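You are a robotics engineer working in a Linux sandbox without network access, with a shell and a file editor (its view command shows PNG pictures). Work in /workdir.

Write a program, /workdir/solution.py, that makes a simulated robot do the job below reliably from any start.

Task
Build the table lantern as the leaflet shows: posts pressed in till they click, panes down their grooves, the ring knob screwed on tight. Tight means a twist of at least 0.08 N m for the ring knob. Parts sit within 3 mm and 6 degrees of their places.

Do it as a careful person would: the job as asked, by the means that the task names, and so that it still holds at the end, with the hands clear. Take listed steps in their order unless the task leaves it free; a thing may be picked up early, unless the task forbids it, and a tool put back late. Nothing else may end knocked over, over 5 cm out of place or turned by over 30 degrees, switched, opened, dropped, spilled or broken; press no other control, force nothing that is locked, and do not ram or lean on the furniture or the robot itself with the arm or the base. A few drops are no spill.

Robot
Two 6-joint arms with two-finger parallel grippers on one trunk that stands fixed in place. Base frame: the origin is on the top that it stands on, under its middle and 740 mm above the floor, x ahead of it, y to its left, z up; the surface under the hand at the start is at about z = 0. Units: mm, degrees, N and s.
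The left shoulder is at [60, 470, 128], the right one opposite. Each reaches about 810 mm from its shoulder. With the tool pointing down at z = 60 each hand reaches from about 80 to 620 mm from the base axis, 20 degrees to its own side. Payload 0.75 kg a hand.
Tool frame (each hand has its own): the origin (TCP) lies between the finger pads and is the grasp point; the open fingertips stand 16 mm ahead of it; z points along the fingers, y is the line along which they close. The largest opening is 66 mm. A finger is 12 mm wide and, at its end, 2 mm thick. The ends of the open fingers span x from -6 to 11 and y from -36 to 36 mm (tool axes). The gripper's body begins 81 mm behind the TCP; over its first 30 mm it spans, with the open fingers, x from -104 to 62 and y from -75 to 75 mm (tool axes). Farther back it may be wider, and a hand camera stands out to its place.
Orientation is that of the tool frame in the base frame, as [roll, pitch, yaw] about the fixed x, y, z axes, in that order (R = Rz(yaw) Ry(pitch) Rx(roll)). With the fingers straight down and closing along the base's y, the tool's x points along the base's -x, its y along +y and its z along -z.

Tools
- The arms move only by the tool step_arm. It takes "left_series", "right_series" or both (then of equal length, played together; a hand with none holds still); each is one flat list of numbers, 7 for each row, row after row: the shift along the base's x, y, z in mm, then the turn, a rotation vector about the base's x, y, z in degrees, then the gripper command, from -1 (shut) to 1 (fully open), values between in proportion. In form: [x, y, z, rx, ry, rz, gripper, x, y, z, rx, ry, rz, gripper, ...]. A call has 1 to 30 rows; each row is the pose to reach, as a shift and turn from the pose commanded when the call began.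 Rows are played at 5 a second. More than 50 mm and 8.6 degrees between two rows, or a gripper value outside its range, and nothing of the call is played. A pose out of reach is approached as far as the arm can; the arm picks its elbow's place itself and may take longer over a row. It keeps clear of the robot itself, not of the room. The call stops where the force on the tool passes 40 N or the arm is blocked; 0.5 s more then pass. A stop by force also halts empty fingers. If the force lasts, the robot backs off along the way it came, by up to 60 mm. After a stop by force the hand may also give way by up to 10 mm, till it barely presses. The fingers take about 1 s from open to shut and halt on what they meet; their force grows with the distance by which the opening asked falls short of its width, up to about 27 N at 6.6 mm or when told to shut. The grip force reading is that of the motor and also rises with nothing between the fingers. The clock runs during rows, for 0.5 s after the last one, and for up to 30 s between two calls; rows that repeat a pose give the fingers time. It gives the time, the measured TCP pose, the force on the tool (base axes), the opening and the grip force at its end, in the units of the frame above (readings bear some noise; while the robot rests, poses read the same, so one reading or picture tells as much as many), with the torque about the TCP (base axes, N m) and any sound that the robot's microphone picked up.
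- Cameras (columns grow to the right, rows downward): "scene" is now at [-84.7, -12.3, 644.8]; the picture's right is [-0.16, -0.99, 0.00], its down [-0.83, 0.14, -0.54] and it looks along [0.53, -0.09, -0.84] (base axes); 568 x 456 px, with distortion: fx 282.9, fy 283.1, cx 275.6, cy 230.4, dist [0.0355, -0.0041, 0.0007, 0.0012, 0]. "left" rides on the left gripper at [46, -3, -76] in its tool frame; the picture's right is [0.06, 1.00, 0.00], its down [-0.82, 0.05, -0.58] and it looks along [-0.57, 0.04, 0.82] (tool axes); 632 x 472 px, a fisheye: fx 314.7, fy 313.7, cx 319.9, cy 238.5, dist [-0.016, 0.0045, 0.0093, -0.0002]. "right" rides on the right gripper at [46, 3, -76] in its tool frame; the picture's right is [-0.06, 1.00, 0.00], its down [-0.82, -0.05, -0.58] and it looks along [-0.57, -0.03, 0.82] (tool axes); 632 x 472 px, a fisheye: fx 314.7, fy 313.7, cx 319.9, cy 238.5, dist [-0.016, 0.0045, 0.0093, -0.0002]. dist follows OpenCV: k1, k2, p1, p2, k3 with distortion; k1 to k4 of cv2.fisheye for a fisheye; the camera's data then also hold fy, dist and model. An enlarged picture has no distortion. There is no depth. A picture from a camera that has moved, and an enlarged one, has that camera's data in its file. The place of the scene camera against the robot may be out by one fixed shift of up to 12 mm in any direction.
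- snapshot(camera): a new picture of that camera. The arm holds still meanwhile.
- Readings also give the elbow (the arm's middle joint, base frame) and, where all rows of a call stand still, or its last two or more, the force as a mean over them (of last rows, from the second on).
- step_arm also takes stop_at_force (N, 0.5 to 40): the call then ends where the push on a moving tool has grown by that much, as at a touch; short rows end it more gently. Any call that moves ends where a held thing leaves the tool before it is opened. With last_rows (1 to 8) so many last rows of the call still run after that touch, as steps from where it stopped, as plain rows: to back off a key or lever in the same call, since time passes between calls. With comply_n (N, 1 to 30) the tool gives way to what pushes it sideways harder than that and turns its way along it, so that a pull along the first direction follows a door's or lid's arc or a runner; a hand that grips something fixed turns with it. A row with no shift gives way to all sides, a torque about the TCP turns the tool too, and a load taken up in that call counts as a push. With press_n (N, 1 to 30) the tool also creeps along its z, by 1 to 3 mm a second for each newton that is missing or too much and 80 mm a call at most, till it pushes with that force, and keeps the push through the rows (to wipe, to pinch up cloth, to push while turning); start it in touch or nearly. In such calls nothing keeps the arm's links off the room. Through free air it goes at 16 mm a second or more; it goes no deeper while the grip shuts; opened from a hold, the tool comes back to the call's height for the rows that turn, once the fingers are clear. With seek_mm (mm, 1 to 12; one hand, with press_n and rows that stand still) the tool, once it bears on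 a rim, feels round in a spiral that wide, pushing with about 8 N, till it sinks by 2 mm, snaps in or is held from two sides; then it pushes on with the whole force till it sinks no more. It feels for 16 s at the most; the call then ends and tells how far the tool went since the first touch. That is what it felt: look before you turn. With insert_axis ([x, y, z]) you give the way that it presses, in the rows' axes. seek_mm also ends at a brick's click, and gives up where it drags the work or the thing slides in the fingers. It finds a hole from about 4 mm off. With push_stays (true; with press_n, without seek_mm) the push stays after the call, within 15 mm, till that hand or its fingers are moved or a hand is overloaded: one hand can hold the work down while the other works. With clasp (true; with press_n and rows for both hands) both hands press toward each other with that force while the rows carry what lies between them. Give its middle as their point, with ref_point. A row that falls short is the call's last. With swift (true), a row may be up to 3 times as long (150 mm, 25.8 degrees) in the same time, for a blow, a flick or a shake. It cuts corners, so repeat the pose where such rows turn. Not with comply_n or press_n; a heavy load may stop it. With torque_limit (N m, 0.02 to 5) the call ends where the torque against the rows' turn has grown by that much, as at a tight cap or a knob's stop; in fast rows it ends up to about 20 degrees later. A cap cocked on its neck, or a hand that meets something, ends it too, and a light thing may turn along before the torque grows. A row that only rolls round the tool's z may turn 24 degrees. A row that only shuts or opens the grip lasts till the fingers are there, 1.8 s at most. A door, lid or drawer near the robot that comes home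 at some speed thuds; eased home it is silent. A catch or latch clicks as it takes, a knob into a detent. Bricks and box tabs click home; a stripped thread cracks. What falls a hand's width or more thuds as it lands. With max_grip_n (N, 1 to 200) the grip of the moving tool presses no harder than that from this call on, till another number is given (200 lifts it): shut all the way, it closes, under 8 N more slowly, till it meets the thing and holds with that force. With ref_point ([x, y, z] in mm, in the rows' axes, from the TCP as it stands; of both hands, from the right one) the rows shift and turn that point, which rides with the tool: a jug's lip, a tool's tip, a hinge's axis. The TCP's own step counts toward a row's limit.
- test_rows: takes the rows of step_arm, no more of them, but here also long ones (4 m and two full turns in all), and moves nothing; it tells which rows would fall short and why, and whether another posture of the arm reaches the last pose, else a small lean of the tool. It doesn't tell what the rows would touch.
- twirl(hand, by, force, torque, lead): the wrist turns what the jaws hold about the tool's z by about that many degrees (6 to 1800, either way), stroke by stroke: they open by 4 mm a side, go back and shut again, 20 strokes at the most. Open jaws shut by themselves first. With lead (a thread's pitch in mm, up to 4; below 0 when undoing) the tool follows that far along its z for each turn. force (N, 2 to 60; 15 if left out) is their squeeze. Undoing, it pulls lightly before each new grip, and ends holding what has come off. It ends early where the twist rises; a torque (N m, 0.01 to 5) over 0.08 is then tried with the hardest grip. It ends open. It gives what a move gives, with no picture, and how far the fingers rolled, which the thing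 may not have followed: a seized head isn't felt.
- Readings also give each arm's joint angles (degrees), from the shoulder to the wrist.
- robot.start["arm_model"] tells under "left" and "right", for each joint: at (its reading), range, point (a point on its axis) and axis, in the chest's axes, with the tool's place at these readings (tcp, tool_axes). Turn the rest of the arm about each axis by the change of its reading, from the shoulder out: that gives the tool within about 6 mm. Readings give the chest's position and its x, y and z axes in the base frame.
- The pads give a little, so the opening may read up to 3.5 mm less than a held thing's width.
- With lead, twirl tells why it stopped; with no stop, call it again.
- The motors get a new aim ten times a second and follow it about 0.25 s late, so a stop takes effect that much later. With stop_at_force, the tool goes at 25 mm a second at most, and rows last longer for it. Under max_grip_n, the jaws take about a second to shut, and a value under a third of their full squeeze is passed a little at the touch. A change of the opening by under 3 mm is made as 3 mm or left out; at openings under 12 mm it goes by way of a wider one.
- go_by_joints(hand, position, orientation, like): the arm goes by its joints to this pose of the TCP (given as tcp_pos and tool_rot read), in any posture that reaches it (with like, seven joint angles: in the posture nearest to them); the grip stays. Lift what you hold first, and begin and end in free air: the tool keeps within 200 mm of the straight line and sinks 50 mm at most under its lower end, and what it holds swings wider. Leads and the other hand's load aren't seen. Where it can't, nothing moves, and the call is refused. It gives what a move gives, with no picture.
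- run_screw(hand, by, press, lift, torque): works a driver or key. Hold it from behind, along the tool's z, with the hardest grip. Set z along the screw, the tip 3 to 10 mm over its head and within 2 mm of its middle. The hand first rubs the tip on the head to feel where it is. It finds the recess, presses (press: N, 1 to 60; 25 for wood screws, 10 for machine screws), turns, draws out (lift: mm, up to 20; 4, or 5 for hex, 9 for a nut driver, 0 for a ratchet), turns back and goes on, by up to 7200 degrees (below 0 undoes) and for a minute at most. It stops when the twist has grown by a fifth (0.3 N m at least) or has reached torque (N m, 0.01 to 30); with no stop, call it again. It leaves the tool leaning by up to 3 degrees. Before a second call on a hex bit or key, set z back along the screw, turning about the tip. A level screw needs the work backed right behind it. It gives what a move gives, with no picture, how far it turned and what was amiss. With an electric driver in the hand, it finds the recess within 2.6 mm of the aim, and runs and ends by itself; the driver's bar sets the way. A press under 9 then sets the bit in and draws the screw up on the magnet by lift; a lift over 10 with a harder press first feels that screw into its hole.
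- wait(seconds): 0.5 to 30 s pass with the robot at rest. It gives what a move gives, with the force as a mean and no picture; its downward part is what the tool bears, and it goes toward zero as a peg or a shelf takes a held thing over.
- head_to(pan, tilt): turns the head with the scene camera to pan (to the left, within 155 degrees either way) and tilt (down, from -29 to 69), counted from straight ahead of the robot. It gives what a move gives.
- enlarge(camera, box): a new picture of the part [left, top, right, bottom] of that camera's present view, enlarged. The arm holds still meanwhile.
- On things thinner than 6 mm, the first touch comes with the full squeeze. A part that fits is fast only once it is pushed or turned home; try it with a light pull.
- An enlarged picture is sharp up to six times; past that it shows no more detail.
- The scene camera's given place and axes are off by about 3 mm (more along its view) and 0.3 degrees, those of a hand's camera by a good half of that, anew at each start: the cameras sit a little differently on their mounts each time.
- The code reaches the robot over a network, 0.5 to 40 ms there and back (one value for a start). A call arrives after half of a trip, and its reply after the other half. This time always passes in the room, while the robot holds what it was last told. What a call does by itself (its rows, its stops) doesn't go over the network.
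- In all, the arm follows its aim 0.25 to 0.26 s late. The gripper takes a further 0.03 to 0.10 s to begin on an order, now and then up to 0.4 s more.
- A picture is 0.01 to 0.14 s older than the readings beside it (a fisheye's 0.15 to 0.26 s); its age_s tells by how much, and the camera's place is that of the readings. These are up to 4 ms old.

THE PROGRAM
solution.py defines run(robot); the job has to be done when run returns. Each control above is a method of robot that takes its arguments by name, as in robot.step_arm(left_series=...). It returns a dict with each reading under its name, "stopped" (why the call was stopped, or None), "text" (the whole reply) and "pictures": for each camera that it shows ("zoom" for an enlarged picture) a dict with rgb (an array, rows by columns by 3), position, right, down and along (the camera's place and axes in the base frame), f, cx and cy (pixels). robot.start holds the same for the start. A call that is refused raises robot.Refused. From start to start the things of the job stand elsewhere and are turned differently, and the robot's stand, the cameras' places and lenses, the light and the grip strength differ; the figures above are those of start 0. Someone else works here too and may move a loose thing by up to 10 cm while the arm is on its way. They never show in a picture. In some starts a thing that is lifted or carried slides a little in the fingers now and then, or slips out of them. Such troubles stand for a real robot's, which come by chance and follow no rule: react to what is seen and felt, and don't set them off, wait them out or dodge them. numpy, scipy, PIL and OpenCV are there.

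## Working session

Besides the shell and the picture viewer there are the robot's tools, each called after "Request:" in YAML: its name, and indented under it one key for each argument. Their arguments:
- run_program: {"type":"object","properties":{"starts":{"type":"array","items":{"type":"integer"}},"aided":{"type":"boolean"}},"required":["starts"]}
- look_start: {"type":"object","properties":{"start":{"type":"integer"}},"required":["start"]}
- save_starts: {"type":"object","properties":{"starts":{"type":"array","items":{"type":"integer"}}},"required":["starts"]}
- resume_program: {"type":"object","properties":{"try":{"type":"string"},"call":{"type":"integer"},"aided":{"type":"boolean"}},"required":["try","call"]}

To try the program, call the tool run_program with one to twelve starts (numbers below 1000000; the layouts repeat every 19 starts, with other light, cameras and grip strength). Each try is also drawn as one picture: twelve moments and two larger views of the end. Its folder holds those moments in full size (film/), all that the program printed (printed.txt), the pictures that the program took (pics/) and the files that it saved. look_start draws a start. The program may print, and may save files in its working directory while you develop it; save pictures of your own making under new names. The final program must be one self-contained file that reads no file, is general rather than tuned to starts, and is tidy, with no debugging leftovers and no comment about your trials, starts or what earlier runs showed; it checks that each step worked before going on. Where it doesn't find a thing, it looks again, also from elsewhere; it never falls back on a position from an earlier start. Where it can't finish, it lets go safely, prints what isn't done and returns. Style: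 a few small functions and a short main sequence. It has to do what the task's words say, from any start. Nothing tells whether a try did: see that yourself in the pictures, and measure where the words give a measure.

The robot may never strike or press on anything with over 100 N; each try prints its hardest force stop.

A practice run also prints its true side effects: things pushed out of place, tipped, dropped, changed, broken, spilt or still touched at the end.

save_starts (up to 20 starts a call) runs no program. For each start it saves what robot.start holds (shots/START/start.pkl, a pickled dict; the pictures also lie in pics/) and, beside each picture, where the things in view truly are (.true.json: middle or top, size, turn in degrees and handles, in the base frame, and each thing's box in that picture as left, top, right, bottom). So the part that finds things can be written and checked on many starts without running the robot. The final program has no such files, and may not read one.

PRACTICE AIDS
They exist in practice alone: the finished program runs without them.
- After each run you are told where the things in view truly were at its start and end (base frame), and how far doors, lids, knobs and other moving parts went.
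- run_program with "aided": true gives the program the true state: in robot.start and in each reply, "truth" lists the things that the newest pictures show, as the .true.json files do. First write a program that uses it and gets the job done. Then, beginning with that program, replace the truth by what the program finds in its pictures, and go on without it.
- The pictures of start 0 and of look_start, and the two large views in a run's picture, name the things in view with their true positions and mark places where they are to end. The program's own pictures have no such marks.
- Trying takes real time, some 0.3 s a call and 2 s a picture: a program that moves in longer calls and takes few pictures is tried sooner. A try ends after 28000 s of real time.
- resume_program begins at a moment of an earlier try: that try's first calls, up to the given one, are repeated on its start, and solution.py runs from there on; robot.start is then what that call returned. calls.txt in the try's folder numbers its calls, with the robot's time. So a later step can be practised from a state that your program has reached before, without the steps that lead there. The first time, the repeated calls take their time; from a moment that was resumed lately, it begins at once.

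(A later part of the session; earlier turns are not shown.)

```bash
cd /workdir; ls -R runs; head -c 2500 runs/002_start0/printed.txt; cat runs/002_start0/calls.txt
```

```text
runs:
002_start0

runs/002_start0:
calls.txt
film
film.png
pics
printed.txt
solution.py

runs/002_start0/film:
00_0s.png
01_0s.png
02_0s.png
03_2s.png
04_2s.png
05_2s.png
06_2s.png
07_2s.png
08_2s.png
09_2s.png
10_2s.png
11_2s.png

runs/002_start0/pics:
000_left.json
000_left.png
000_right.json
000_right.png
000_scene.json
000_scene.png
002_scene.json
002_scene.png
clock: 1.8
left_tcp_pos: [315.0, 403.7, 300.5]
left_tool_rot: [-180.0, -1.0, 179.9]
left_force: [1.1, 0.1, 0.2]
left_ft_torque: [-0.03, 0.01, 0.0]
left_finger_gap: 66.1
left_grip_force: 0.1
left_joint angles: [14.4, -16.0, 0.0, 93.0, 0.3, 104.0, 14.3]
left_elbow: [35.1, 476.0, 433.1]
right_tcp_pos: [328.2, -372.6, 281.3]
right_tool_rot: [-179.7, -0.9, -179.7]
right_force: [2.2, -0.1, 1.7]
right_ft_torque: [0.02, -0.02, -0.02]
right_finger_gap: 66.1
right_grip_force: 0.1
right_joint angles: [19.9, -12.7, 0.0, 93.6, 0.0, 100.0, 19.6]
right_elbow: [53.1, -473.2, 434.0]
left joints allow a turn about the tool's z of: [180.0, -160.0]
right joints allow a turn about the tool's z of: [150.0, -190.0]
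chest position: [0.2, -0.1, 128.0]
chest axes: [[1.0, 0.0, 0.0], [0.0, 1.0, 0.0], [0.0, 0.0, 1.0]]
head pan, tilt: [-9.3, 57.2]
dict_keys(['stopped', 'text', 'clock', 'left_tcp_pos', 'left_tool_rot', 'left_force', 'left_ft_torque', 'left_finger_gap', 'left_grip_force', 'left_joint angles', 'left_elbow', 'right_tcp_pos', 'right_tool_rot', 'right_force', 'right_ft_torque', 'right_finger_gap', 'right_grip_force', 'right_joint angles', 'right_elbow', "left joints allow a turn about the tool's z of", "right joints allow a turn about the tool's z of", 'chest position', 'chest axes', 'head pan, tilt', 'truth', 'pictures'])
dict_keys([])
[{'name': 'cast lantern base', 'centre': [307.0, -36.0, 17.0], 'size': [132.0, 132.0, 34.0], 'yaw': -45.0, 'tilt': 0, 'foot_top_z': [0.0, 34.0]}, {'name': 'snowflake pane', 'centre': [424.0, 299.0, 64.0], 'size': [91.0, 3.0, 114.0], 'yaw': -2.0, 'tilt': 2, 'foot_top_z': [7.0, 121.0]}, {'name': 'snowflake pane', 'centre': [423.0, 249.0, 64.0], 'size': [91.0, 3.0, 114.0], 'yaw': -2.0, 'tilt': 2, 'foot_top_z': [7.0, 121.0]}, {'name': 'snowflake pane', 'centre': [422.0, 199.0, 64.0], 'size': [91.0, 3.0, 114.0], 'yaw': -2.0, 'tilt': 2, 'foot_top_z': [7.0, 121.0]}, {'name': 'snowflake pane', 'centre': [420.0, 149.0, 64.0], 'size': [91.0, 3.0, 114.0], 'yaw': -2.0, 'tilt': 2, 'foot_top_z': [7.0, 121.0]}, {'name': 'beeswax candle', 'centre': [157.0, -289.0, 35.0], 'size': [40.0, 40.0, 70.0], 'yaw': -110.0, 'tilt': 0, 'foot_top_z': [0.0, 70.0]}, {'name': 'top frame', 'centre': [317.0, -221.0, 6.0], 'size': [122.0, 122.0, 12.0], 'yaw': -82.0, 'tilt': 0, 'foot_top_z': [0.0, 12.0]}, {'name': 'lantern roof', 'centre': [259.0, -427.0, 38.0], 'size': [116.0, 116.0, 75.0], 'yaw': 37.0, 'tilt': 0, 'foot_top_z': [0.0, 75.0]}, {'name': 'corner post', 'centre': [1 1.8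 s step_arm
2 1.8 s snapshot
```

View /workdir/runs/002_start0/film.png

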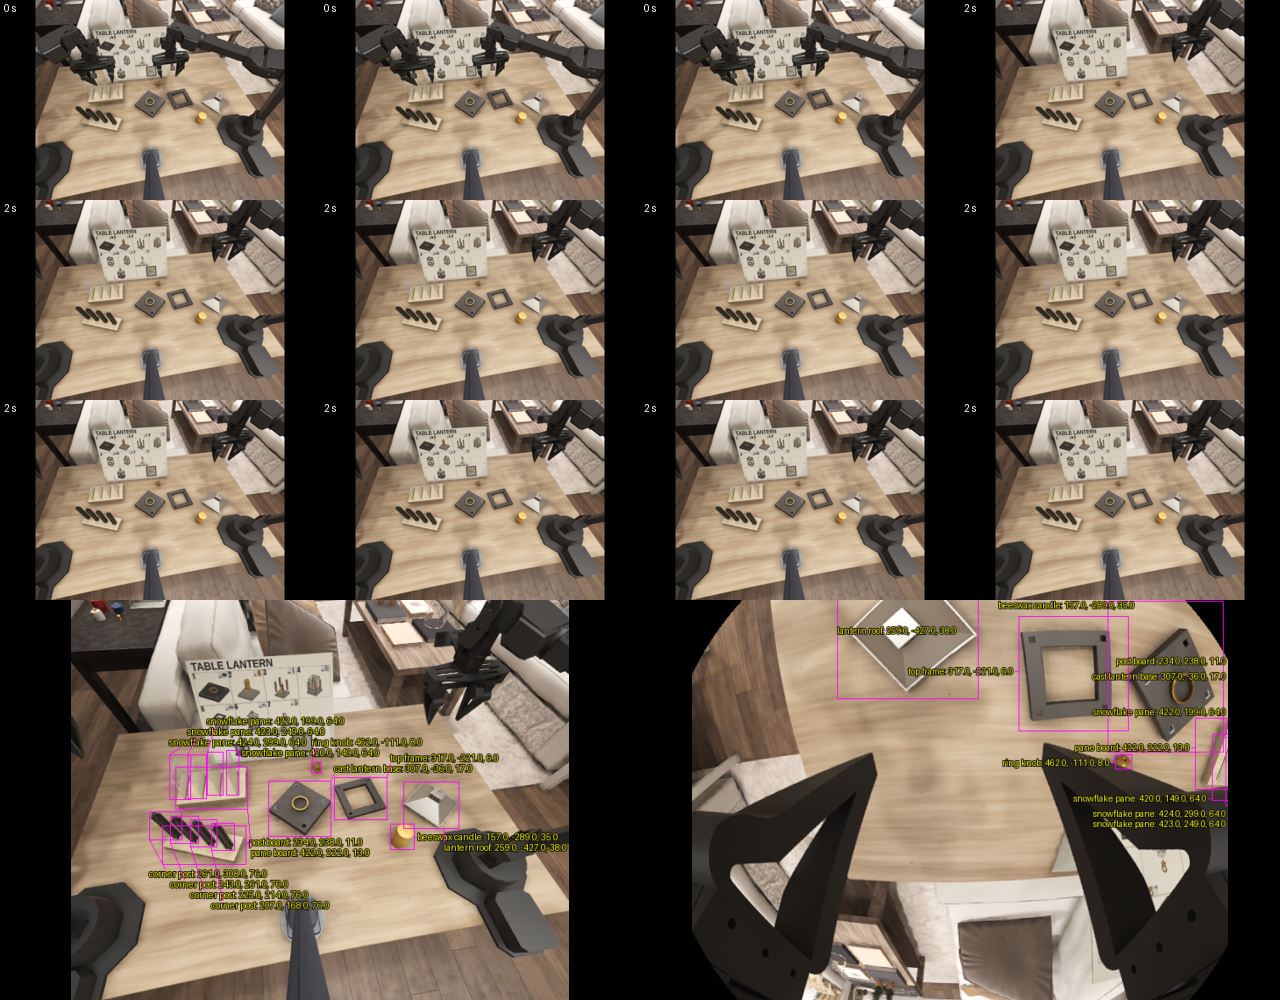

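```bash
cd /workdir; cat > solution.py <<'E'
import numpy as np, pickle, time
def run(robot):
    L=[];R=[]
    for i in range(1,7):
        L+= [0,40*i,10*i,0,0,0,1]; R+=[0,-40*i,10*i,0,0,0,1]
    r=robot.step_arm(left_series=L,right_series=R)
    t0=time.time()
    r=robot.snapshot(camera='scene')
    print(time.time()-t0)
    box=[125,55,305,190]
    l,t,rr,b=box
    r=robot.enlarge(camera='scene',box=box)
    print(time.time()-t0)
    print(r['text']); print({k:v for k,v in r['pictures']['zoom'].items() if k!='rgb'}, r['pictures']['zoom']['rgb'].shape)
    for bx in ([130,75,220,125],[210,70,300,120],[135,110,225,160],[210,105,300,155],[145,140,300,190]):
        r=robot.enlarge(camera='scene',box=bx)
        print({k:v for k,v in r['pictures']['zoom'].items() if k!='rgb'}, r['pictures']['zoom']['rgb'].shape)
    for th in robot.start['truth']:
        if th['name'] in ('cast lantern base','top frame','lantern roof','ring knob','post board','pane board','beeswax candle'):
            print(th)
    for bx in ([220,200,300,275],[295,195,365,255],[375,200,450,265],[260,170,300,205],[85,235,205,305],[105,165,205,240],[355,245,400,290]):
        r=robot.enlarge(camera='scene',box=bx)
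        print({k:v for k,v in r['pictures']['zoom'].items() if k!='rgb'}, r['pictures']['zoom']['rgb'].shape)
    print(time.time()-t0, r['clock'] if 'clock' in r else None)
E
```

```text
(no output)
```

Request:
run_program:
  starts: [0]
  aided: true

```text
start 0: the program ran to its end; ended at 2 s after 15 calls; force stops 0; side effects: none; picture: runs/003_start0/film.png
truly, at the start (base frame, mm): cast lantern base middle [307.0, -36.0, 17.0], turned -45.0 degrees; snowflake pane middle [424.0, 299.0, 64.0], turned -2.0 degrees; snowflake pane middle [423.0, 249.0, 64.0], turned -2.0 degrees; snowflake pane middle [422.0, 199.0, 64.0], turned -2.0 degrees; snowflake pane middle [420.0, 149.0, 64.0], turned -2.0 degrees; beeswax candle middle [157.0, -289.0, 35.0], turned -110.0 degrees; top frame middle [317.0, -221.0, 6.0], turned -82.0 degrees; lantern roof middle [259.0, -427.0, 38.0], turned 37.0 degrees; corner post middle [261.0, 308.0, 76.0], turned -111.0 degrees; corner post middle [243.0, 261.0, 76.0], turned -111.0 degrees; corner post middle [225.0, 214.0, 76.0], turned -111.0 degrees; corner post middle [207.0, 168.0, 76.0], turned -111.0 degrees; ring knob middle [462.0, -111.0, 8.0], turned 93.0 degrees; post board middle [234.0, 238.0, 11.0], turned -111.0 degrees; pane board middle [422.0, 222.0, 13.0], turned -92.0 degrees; lantern leaflet middle [617.0, 22.0, 133.0], turned -92.0 degrees
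truly, at the end (base frame, mm): cast lantern base middle [307.0, -36.0, 17.0], turned -45.0 degrees; snowflake pane middle [424.0, 299.0, 64.0], turned -2.0 degrees; snowflake pane middle [423.0, 249.0, 64.0], turned -2.0 degrees; snowflake pane middle [422.0, 199.0, 64.0], turned -2.0 degrees; snowflake pane middle [420.0, 149.0, 64.0], turned -2.0 degrees; beeswax candle middle [157.0, -289.0, 35.0], turned -110.0 degrees; top frame middle [317.0, -221.0, 6.0], turned -82.0 degrees; lantern roof middle [259.0, -427.0, 38.0], turned 37.0 degrees; corner post middle [261.0, 308.0, 76.0], turned -111.0 degrees; corner post middle [243.0, 261.0, 76.0], turned -111.0 degrees; corner post middle [225.0, 214.0, 76.0], turned -111.0 degrees; corner post middle [207.0, 168.0, 76.0], turned -111.0 degrees; ring knob middle [462.0, -111.0, 8.0], turned 93.0 degrees; post board middle [234.0, 238.0, 11.0], turned -111.0 degrees; pane board middle [422.0, 222.0, 13.0], turned -92.0 degrees
35.0], 'size': [40.0, 40.0, 70.0], 'yaw': -110.0, 'tilt': 0, 'foot_top_z': [0.0, 70.0]}
{'name': 'top frame', 'centre': [317.0, -221.0, 6.0], 'size': [122.0, 122.0, 12.0], 'yaw': -82.0, 'tilt': 0, 'foot_top_z': [0.0, 12.0]}
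{'name': 'lantern roof', 'centre': [259.0, -427.0, 38.0], 'size': [116.0, 116.0, 75.0], 'yaw': 37.0, 'tilt': 0, 'foot_top_z': [0.0, 75.0]}
{'name': 'ring knob', 'centre': [462.0, -111.0, 8.0], 'size': [36.0, 23.0, 46.0], 'yaw': 93.0, 'tilt': 105, 'foot_top_z': [-9.0, 25.0]}
{'name': 'post board', 'centre': [234.0, 238.0, 11.0], 'size': [200.0, 70.0, 21.0], 'yaw': -111.0, 'tilt': 0, 'foot_top_z': [0.0, 21.0]}
{'name': 'pane board', 'centre': [422.0, 222.0, 13.0], 'size': [200.0, 120.0, 25.0], 'yaw': -92.0, 'tilt': 0, 'foot_top_z': [0.0, 25.0]}
{'position': array([-84.7, -12.3, 644.8]), 'right': array([-0.161, -0.987,  0.   ]), 'down': array([-0.8295,  0.1353, -0.5419]), 'along': array([ 0.5348, -0.0872, -0.8405]), 'f': 1712.4, 'cx': 378.2, 'cy': 183.7, 'age_s': 0.051} (453, 568, 3)
{'position': array([-84.7, -12.3, 644.8]), 'right': array([-0.161, -0.987,  0.   ]), 'down': array([-0.8295,  0.1353, -0.5419]), 'along': array([ 0.5348, -0.0872, -0.8405]), 'f': 2139.3, 'cx': -126.1, 'cy': 267.5, 'age_s': 0.034} (453, 568, 3)
{'position': array([-84.7, -12.3, 644.8]), 'right': array([-0.161, -0.987,  0.   ]), 'down': array([-0.8295,  0.1353, -0.5419]), 'along': array([ 0.5348, -0.0872, -0.8405]), 'f': 1983.3, 'cx': -664.6, 'cy': 212.2, 'age_s': 0.051} (453, 568, 3)
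{'position': array([-84.7, -12.3, 644.8]), 'right': array([-0.161, -0.987,  0.   ]), 'down': array([-0.8295,  0.1353, -0.5419]), 'along': array([ 0.5348, -0.0872, -0.8405]), 'f': 3671.5, 'cx': 226.9, 'cy': 782.7, 'age_s': 0.035} (453, 568, 3)
{'position': array([-84.7, -12.3, 644.8]), 'right': array([-0.161, -0.987,  0.   ]), 'down': array([-0.8295,  0.1353, -0.5419]), 'along': array([ 0.5348, -0.0872, -0.8405]), 'f': 1362.6, 'cx': 906.5, 'cy': 36.9, 'age_s': 0.051} (453, 568, 3)
{'position': array([-84.7, -12.3, 644.8]), 'right': array([-0.161, -0.987,  0.   ]), 'down': array([-0.8295,  0.1353, -0.5419]), 'along': array([ 0.5348, -0.0872, -0.8405]), 'f': 1631.2, 'cx': 973.7, 'cy': 386.8, 'age_s': 0.035} (453, 568, 3)
{'position': array([-84.7, -12.3, 644.8]), 'right': array([-0.161, -0.987,  0.   ]), 'down': array([-0.8295,  0.1353, -0.5419]), 'along': array([ 0.5348, -0.0872, -0.8405]), 'f': 2865.1, 'cx': -740.5, 'cy': -146.6, 'age_s': 0.051} (453, 568, 3)
11.05511212348938 None
```

```bash
cd /workdir; ls runs/003_start0/pics; cat runs/003_start0/calls.txt; cat > mont.py <<'E'
import sys,cv2,numpy as np
# usage: mont.py out cols scale files...
out=sys.argv[1];cols=int(sys.argv[2]);sc=float(sys.argv[3]);fs=sys.argv[4:]
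ims=[cv2.imread(f) for f in fs]
h=max(i.shape[0] for i in ims);w=max(i.shape[1] for i in ims)
T=[]
for f,i in zip(fs,ims):
    t=np.zeros((h,w,3),np.uint8);t[:i.shape[0],:i.shape[1]]=i
    t=cv2.resize(t,None,fx=sc,fy=sc,interpolation=cv2.INTER_CUBIC if sc>1 else cv2.INTER_AREA)
    cv2.putText(t,f.split('/')[-1],(3,14),0,0.45,(0,255,255),1);T.append(t)
while len(T)%cols:T.append(T[0]*0)
cv2.imwrite(out,np.vstack([np.hstack(T[i:i+cols]) for i in range(0,len(T),cols)]))
E
python3 mont.py /tmp/m.png 3 1 runs/003_start0/pics/00[3-8]*zoom*.png; python3 mont.py /tmp/m2.png 3 1 runs/003_start0/pics/009*.png runs/003_start0/pics/01*.png
```

```text
000_left.json
000_left.png
000_right.json
000_right.png
000_scene.json
000_scene.png
002_scene.json
002_scene.png
003_zoom.json
003_zoom.png
004_zoom.json
004_zoom.png
005_zoom.json
005_zoom.png
006_zoom.json
006_zoom.png
007_zoom.json
007_zoom.png
008_zoom.json
008_zoom.png
009_zoom.json
009_zoom.png
010_zoom.json
010_zoom.png
011_zoom.json
011_zoom.png
012_zoom.json
012_zoom.png
013_zoom.json
013_zoom.png
014_zoom.json
014_zoom.png
015_zoom.json
015_zoom.png
1 1.8 s step_arm
2 1.8 s snapshot
3 1.8 s enlarge
4 1.9 s enlarge
5 1.9 s enlarge
6 2.0 s enlarge
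7 2.0 s enlarge
8 2.1 s enlarge
9 2.1 s enlarge
10 2.2 s enlarge
11 2.2 s enlarge
12 2.3 s enlarge
13 2.3 s enlarge
14 2.4 s enlarge
15 2.4 s enlarge
```

View /tmp/m.png

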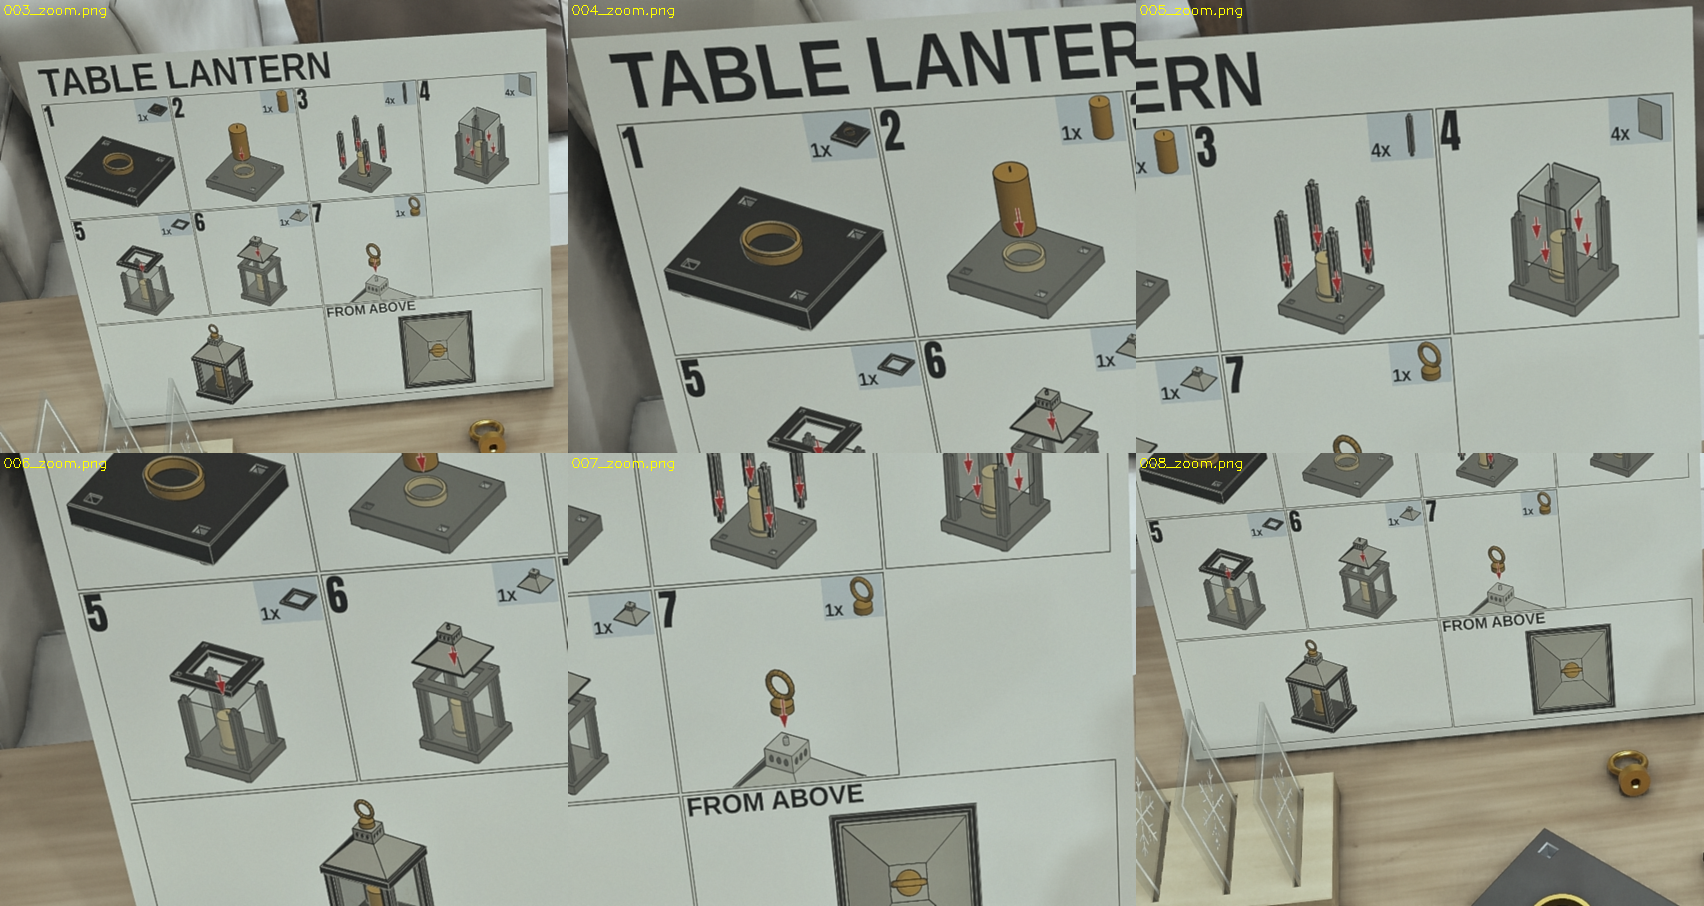

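View /tmp/m2.png

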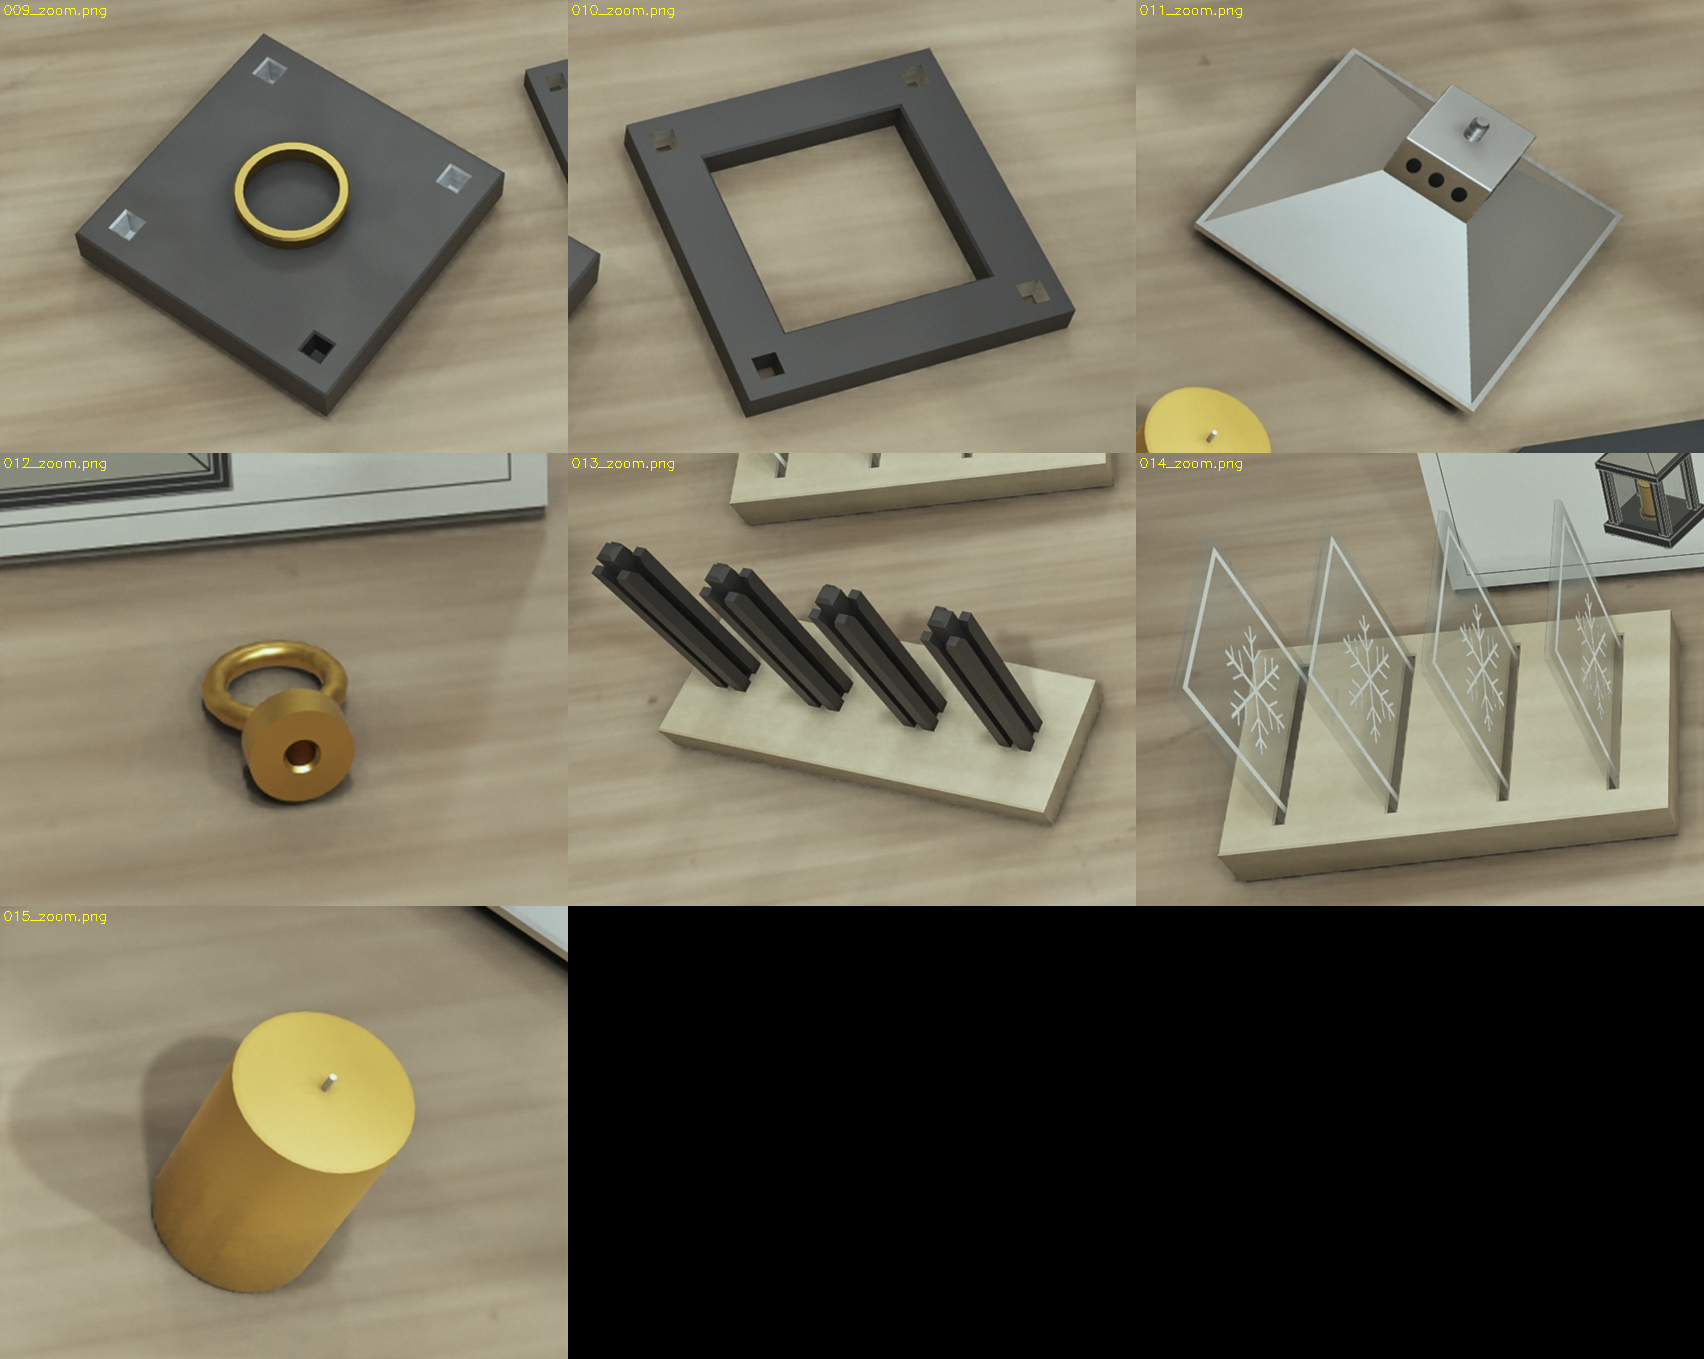

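```bash
cd /workdir; cat > solution.py <<'E'
import numpy as np, pickle, time, os
from scipy.spatial.transform import Rotation as Rot
def pose(r,h):
    return np.array(r[h+'_tcp_pos']), Rot.from_euler('xyz',r[h+'_tool_rot'],degrees=True)
def run(robot):
    print(os.getcwd(), os.listdir('.'), os.path.exists('/workdir/mont.py'))
    r=robot.start
    def mv(h,d,rv=(0,0,0),g=1,hold=0,**k):
        d=np.array(d,float);rv=np.array(rv,float)
        n=int(max(1,np.ceil(np.linalg.norm(d)/30),np.ceil(np.linalg.norm(rv)/8)))
        rows=[]
        for i in range(1,n+1+hold):
            s=min(1,i/n);rows+=list(d*s)+list(rv*s)+[g]
        return robot.step_arm(**{h+'_series':[float(x) for x in rows]},**k)
    r=mv('left',(0,240,60))
    p,R=pose(r,'right')
    r=mv('right',np.array([307,-36,150])-p)
    t0=time.time()
    def show(tag,r):
        print(tag,r['clock'],r['right_tcp_pos'],r['right_tool_rot'],r['right_joint angles'],r['right_force'])
    show('s',r)
    r=robot.wait(seconds=1);show('w',r)
    r=robot.wait(seconds=3);show('w',r)
    for ax in range(3):
        for sg in (1,-1):
            for i in range(8):
                d=np.zeros(3);d[ax]=sg*1.0
                r=mv('right',d);show(f'{ax}{sg:+d}',r)
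    for ax in range(3):
        for sg in (1,-1):
            for i in range(5):
                d=np.zeros(3);d[ax]=sg*0.5
                r=mv('right',(0,0,0),d);show(f'r{ax}{sg:+d}',r)
    print(time.time()-t0)
    r=robot.snapshot(camera='right')
    for bx in ([200,0,440,180],[100,0,540,330],[0,0,632,472],[380,0,480,75]):
        r=robot.enlarge(camera='right',box=bx)
        print({k:v for k,v in r['pictures']['zoom'].items() if k!='rgb'}, r['pictures']['zoom']['rgb'].shape)
    print(r.keys())
    r=robot.test_rows(right_series=[0,0,0,0,0,170,1,600,0,0,0,0,170,1])
    print(r)
E
```

```text
(no output)
```

Request:
run_program:
  starts: [0]

```text
start 0: the program ran to its end; ended at 68 s after 88 calls; force stops 0; side effects: none; picture: runs/004_start0/film.png
truly, at the start (base frame, mm): cast lantern base middle [307.0, -36.0, 17.0], turned -45.0 degrees; snowflake pane middle [424.0, 299.0, 64.0], turned -2.0 degrees; snowflake pane middle [423.0, 249.0, 64.0], turned -2.0 degrees; snowflake pane middle [422.0, 199.0, 64.0], turned -2.0 degrees; snowflake pane middle [420.0, 149.0, 64.0], turned -2.0 degrees; beeswax candle middle [157.0, -289.0, 35.0], turned -110.0 degrees; top frame middle [317.0, -221.0, 6.0], turned -82.0 degrees; lantern roof middle [259.0, -427.0, 38.0], turned 37.0 degrees; corner post middle [261.0, 308.0, 76.0], turned -111.0 degrees; corner post middle [243.0, 261.0, 76.0], turned -111.0 degrees; corner post middle [225.0, 214.0, 76.0], turned -111.0 degrees; corner post middle [207.0, 168.0, 76.0], turned -111.0 degrees; ring knob middle [462.0, -111.0, 8.0], turned 93.0 degrees; post board middle [234.0, 238.0, 11.0], turned -111.0 degrees; pane board middle [422.0, 222.0, 13.0], turned -92.0 degrees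; lantern leaflet middle [617.0, 22.0, 133.0], turned -92.0 degrees
truly, at the end (base frame, mm): cast lantern base middle [307.0, -36.0, 17.0], turned -45.0 degrees; snowflake pane middle [424.0, 299.0, 64.0], turned -2.0 degrees; snowflake pane middle [423.0, 249.0, 64.0], turned -2.0 degrees; snowflake pane middle [422.0, 199.0, 64.0], turned -2.0 degrees; snowflake pane middle [420.0, 149.0, 64.0], turned -2.0 degrees; beeswax candle middle [157.0, -289.0, 35.0], turned -110.0 degrees; top frame middle [317.0, -221.0, 6.0], turned -82.0 degrees; lantern roof middle [259.0, -427.0, 38.0], turned 37.0 degrees; corner post middle [261.0, 308.0, 76.0], turned -111.0 degrees; corner post middle [243.0, 261.0, 76.0], turned -111.0 degrees; corner post middle [225.0, 214.0, 76.0], turned -111.0 degrees; corner post middle [207.0, 168.0, 76.0], turned -111.0 degrees; ring knob middle [462.0, -111.0, 8.0], turned 93.0 degrees; lantern leaflet middle [617.0, 22.0, 133.0], turned -92.0 degrees; pane board middle [422.0, 222.0, 13.0], turned -92.0 degrees; post board middle [234.0, 238.0, 11.0], turned -111.0 degrees
4, 0.0, 60.7, 0.1, 89.8, 59.4] [0.8, 1.3, 0.5]
r2+1 61.4 [309.3, -36.4, 143.4] [-178.4, -0.9, -179.3] [60.1, 31.3, 0.0, 60.7, 0.0, 89.8, 59.4] [1.3, 1.4, -0.5]
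r2+1 62.2 [308.8, -36.0, 141.8] [-178.5, -1.0, -178.7] [60.1, 31.3, 0.0, 60.9, 0.1, 89.5, 58.8] [1.8, 0.8, 0.9]
r2+1 62.9 [308.7, -35.9, 141.2] [-178.6, -1.1, -178.1] [60.1, 31.3, 0.0, 61.1, 0.3, 89.4, 58.1] [1.7, 3.6, 0.3]
r2+1 63.8 [308.7, -36.2, 140.2] [-178.5, -1.0, -177.6] [60.1, 31.3, 0.0, 61.3, 0.1, 89.2, 57.7] [1.6, 2.8, 0.1]
r2-1 64.5 [308.3, -36.1, 140.3] [-178.6, -1.1, -177.6] [60.1, 31.3, 0.0, 61.3, 0.2, 89.2, 57.7] [1.2, 2.6, 0.4]
r2-1 65.2 [308.5, -36.3, 140.4] [-178.5, -1.0, -177.9] [60.1, 31.2, 0.0, 61.3, 0.1, 89.2, 58.0] [2.4, 2.6, 1.0]
r2-1 66.0 [308.1, -36.1, 140.5] [-178.6, -1.1, -178.1] [60.1, 31.2, 0.0, 61.4, 0.2, 89.3, 58.2] [1.2, 2.8, 0.0]
r2-1 66.7 [308.4, -36.3, 140.6] [-178.5, -1.0, -179.0] [60.1, 31.2, 0.0, 61.4, 0.1, 89.3, 59.1] [2.3, 2.4, 1.1]
r2-1 67.5 [308.8, -36.9, 140.8] [-178.4, -0.9, -179.4] [60.1, 31.2, 0.0, 61.4, 0.0, 89.3, 59.5] [0.3, 2.4, -0.1]
61.85603594779968
{'position': array([263.4, -31.4, 217. ]), 'right': array([ 0.0492,  0.9984, -0.0276]), 'down': array([ 0.8259, -0.0252,  0.5632]), 'along': array([ 0.5616, -0.0506, -0.8258]), 'f': 612.4, 'cx': 315.6, 'cy': 688.6, 'age_s': 0.242} (632, 632, 3)
{'position': array([263.4, -31.4, 217. ]), 'right': array([ 0.0493,  0.9984, -0.0276]), 'down': array([ 0.8259, -0.0252,  0.5633]), 'along': array([ 0.5616, -0.0506, -0.8258]), 'f': 278.0, 'cx': 315.6, 'cy': 436.6, 'age_s': 0.236} (632, 632, 3)
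{'position': array([263.4, -31.4, 217. ]), 'right': array([ 0.0493,  0.9984, -0.0276]), 'down': array([ 0.8259, -0.0252,  0.5633]), 'along': array([ 0.5616, -0.0506, -0.8258]), 'f': 147.3, 'cx': 315.8, 'cy': 315.8, 'age_s': 0.229} (632, 632, 3)
{'position': array([263.4, -31.4, 217. ]), 'right': array([ 0.0493,  0.9984, -0.0276]), 'down': array([ 0.8259, -0.0252,  0.5633]), 'along': array([ 0.5617, -0.0506, -0.8258]), 'f': 1227.9, 'cx': -263.5, 'cy': 1344.2, 'age_s': 0.222} (632, 632, 3)
dict_keys(['stopped', 'text', '3.90 times; it has an f, cx and cy of its own', 'pictures'])
{'stopped': None, 'text': 'right hand would fall short: row 2 (row 2: the arm is stretched; short by 497.0 mm and 0.0 degrees; no clear posture reaches the last pose from here)', 'right hand would fall short': 'row 2 (row 2: the arm is stretched; short by 497.0 mm and 0.0 degrees; no clear posture reaches the last pose from here)', 'pictures': {}}
```

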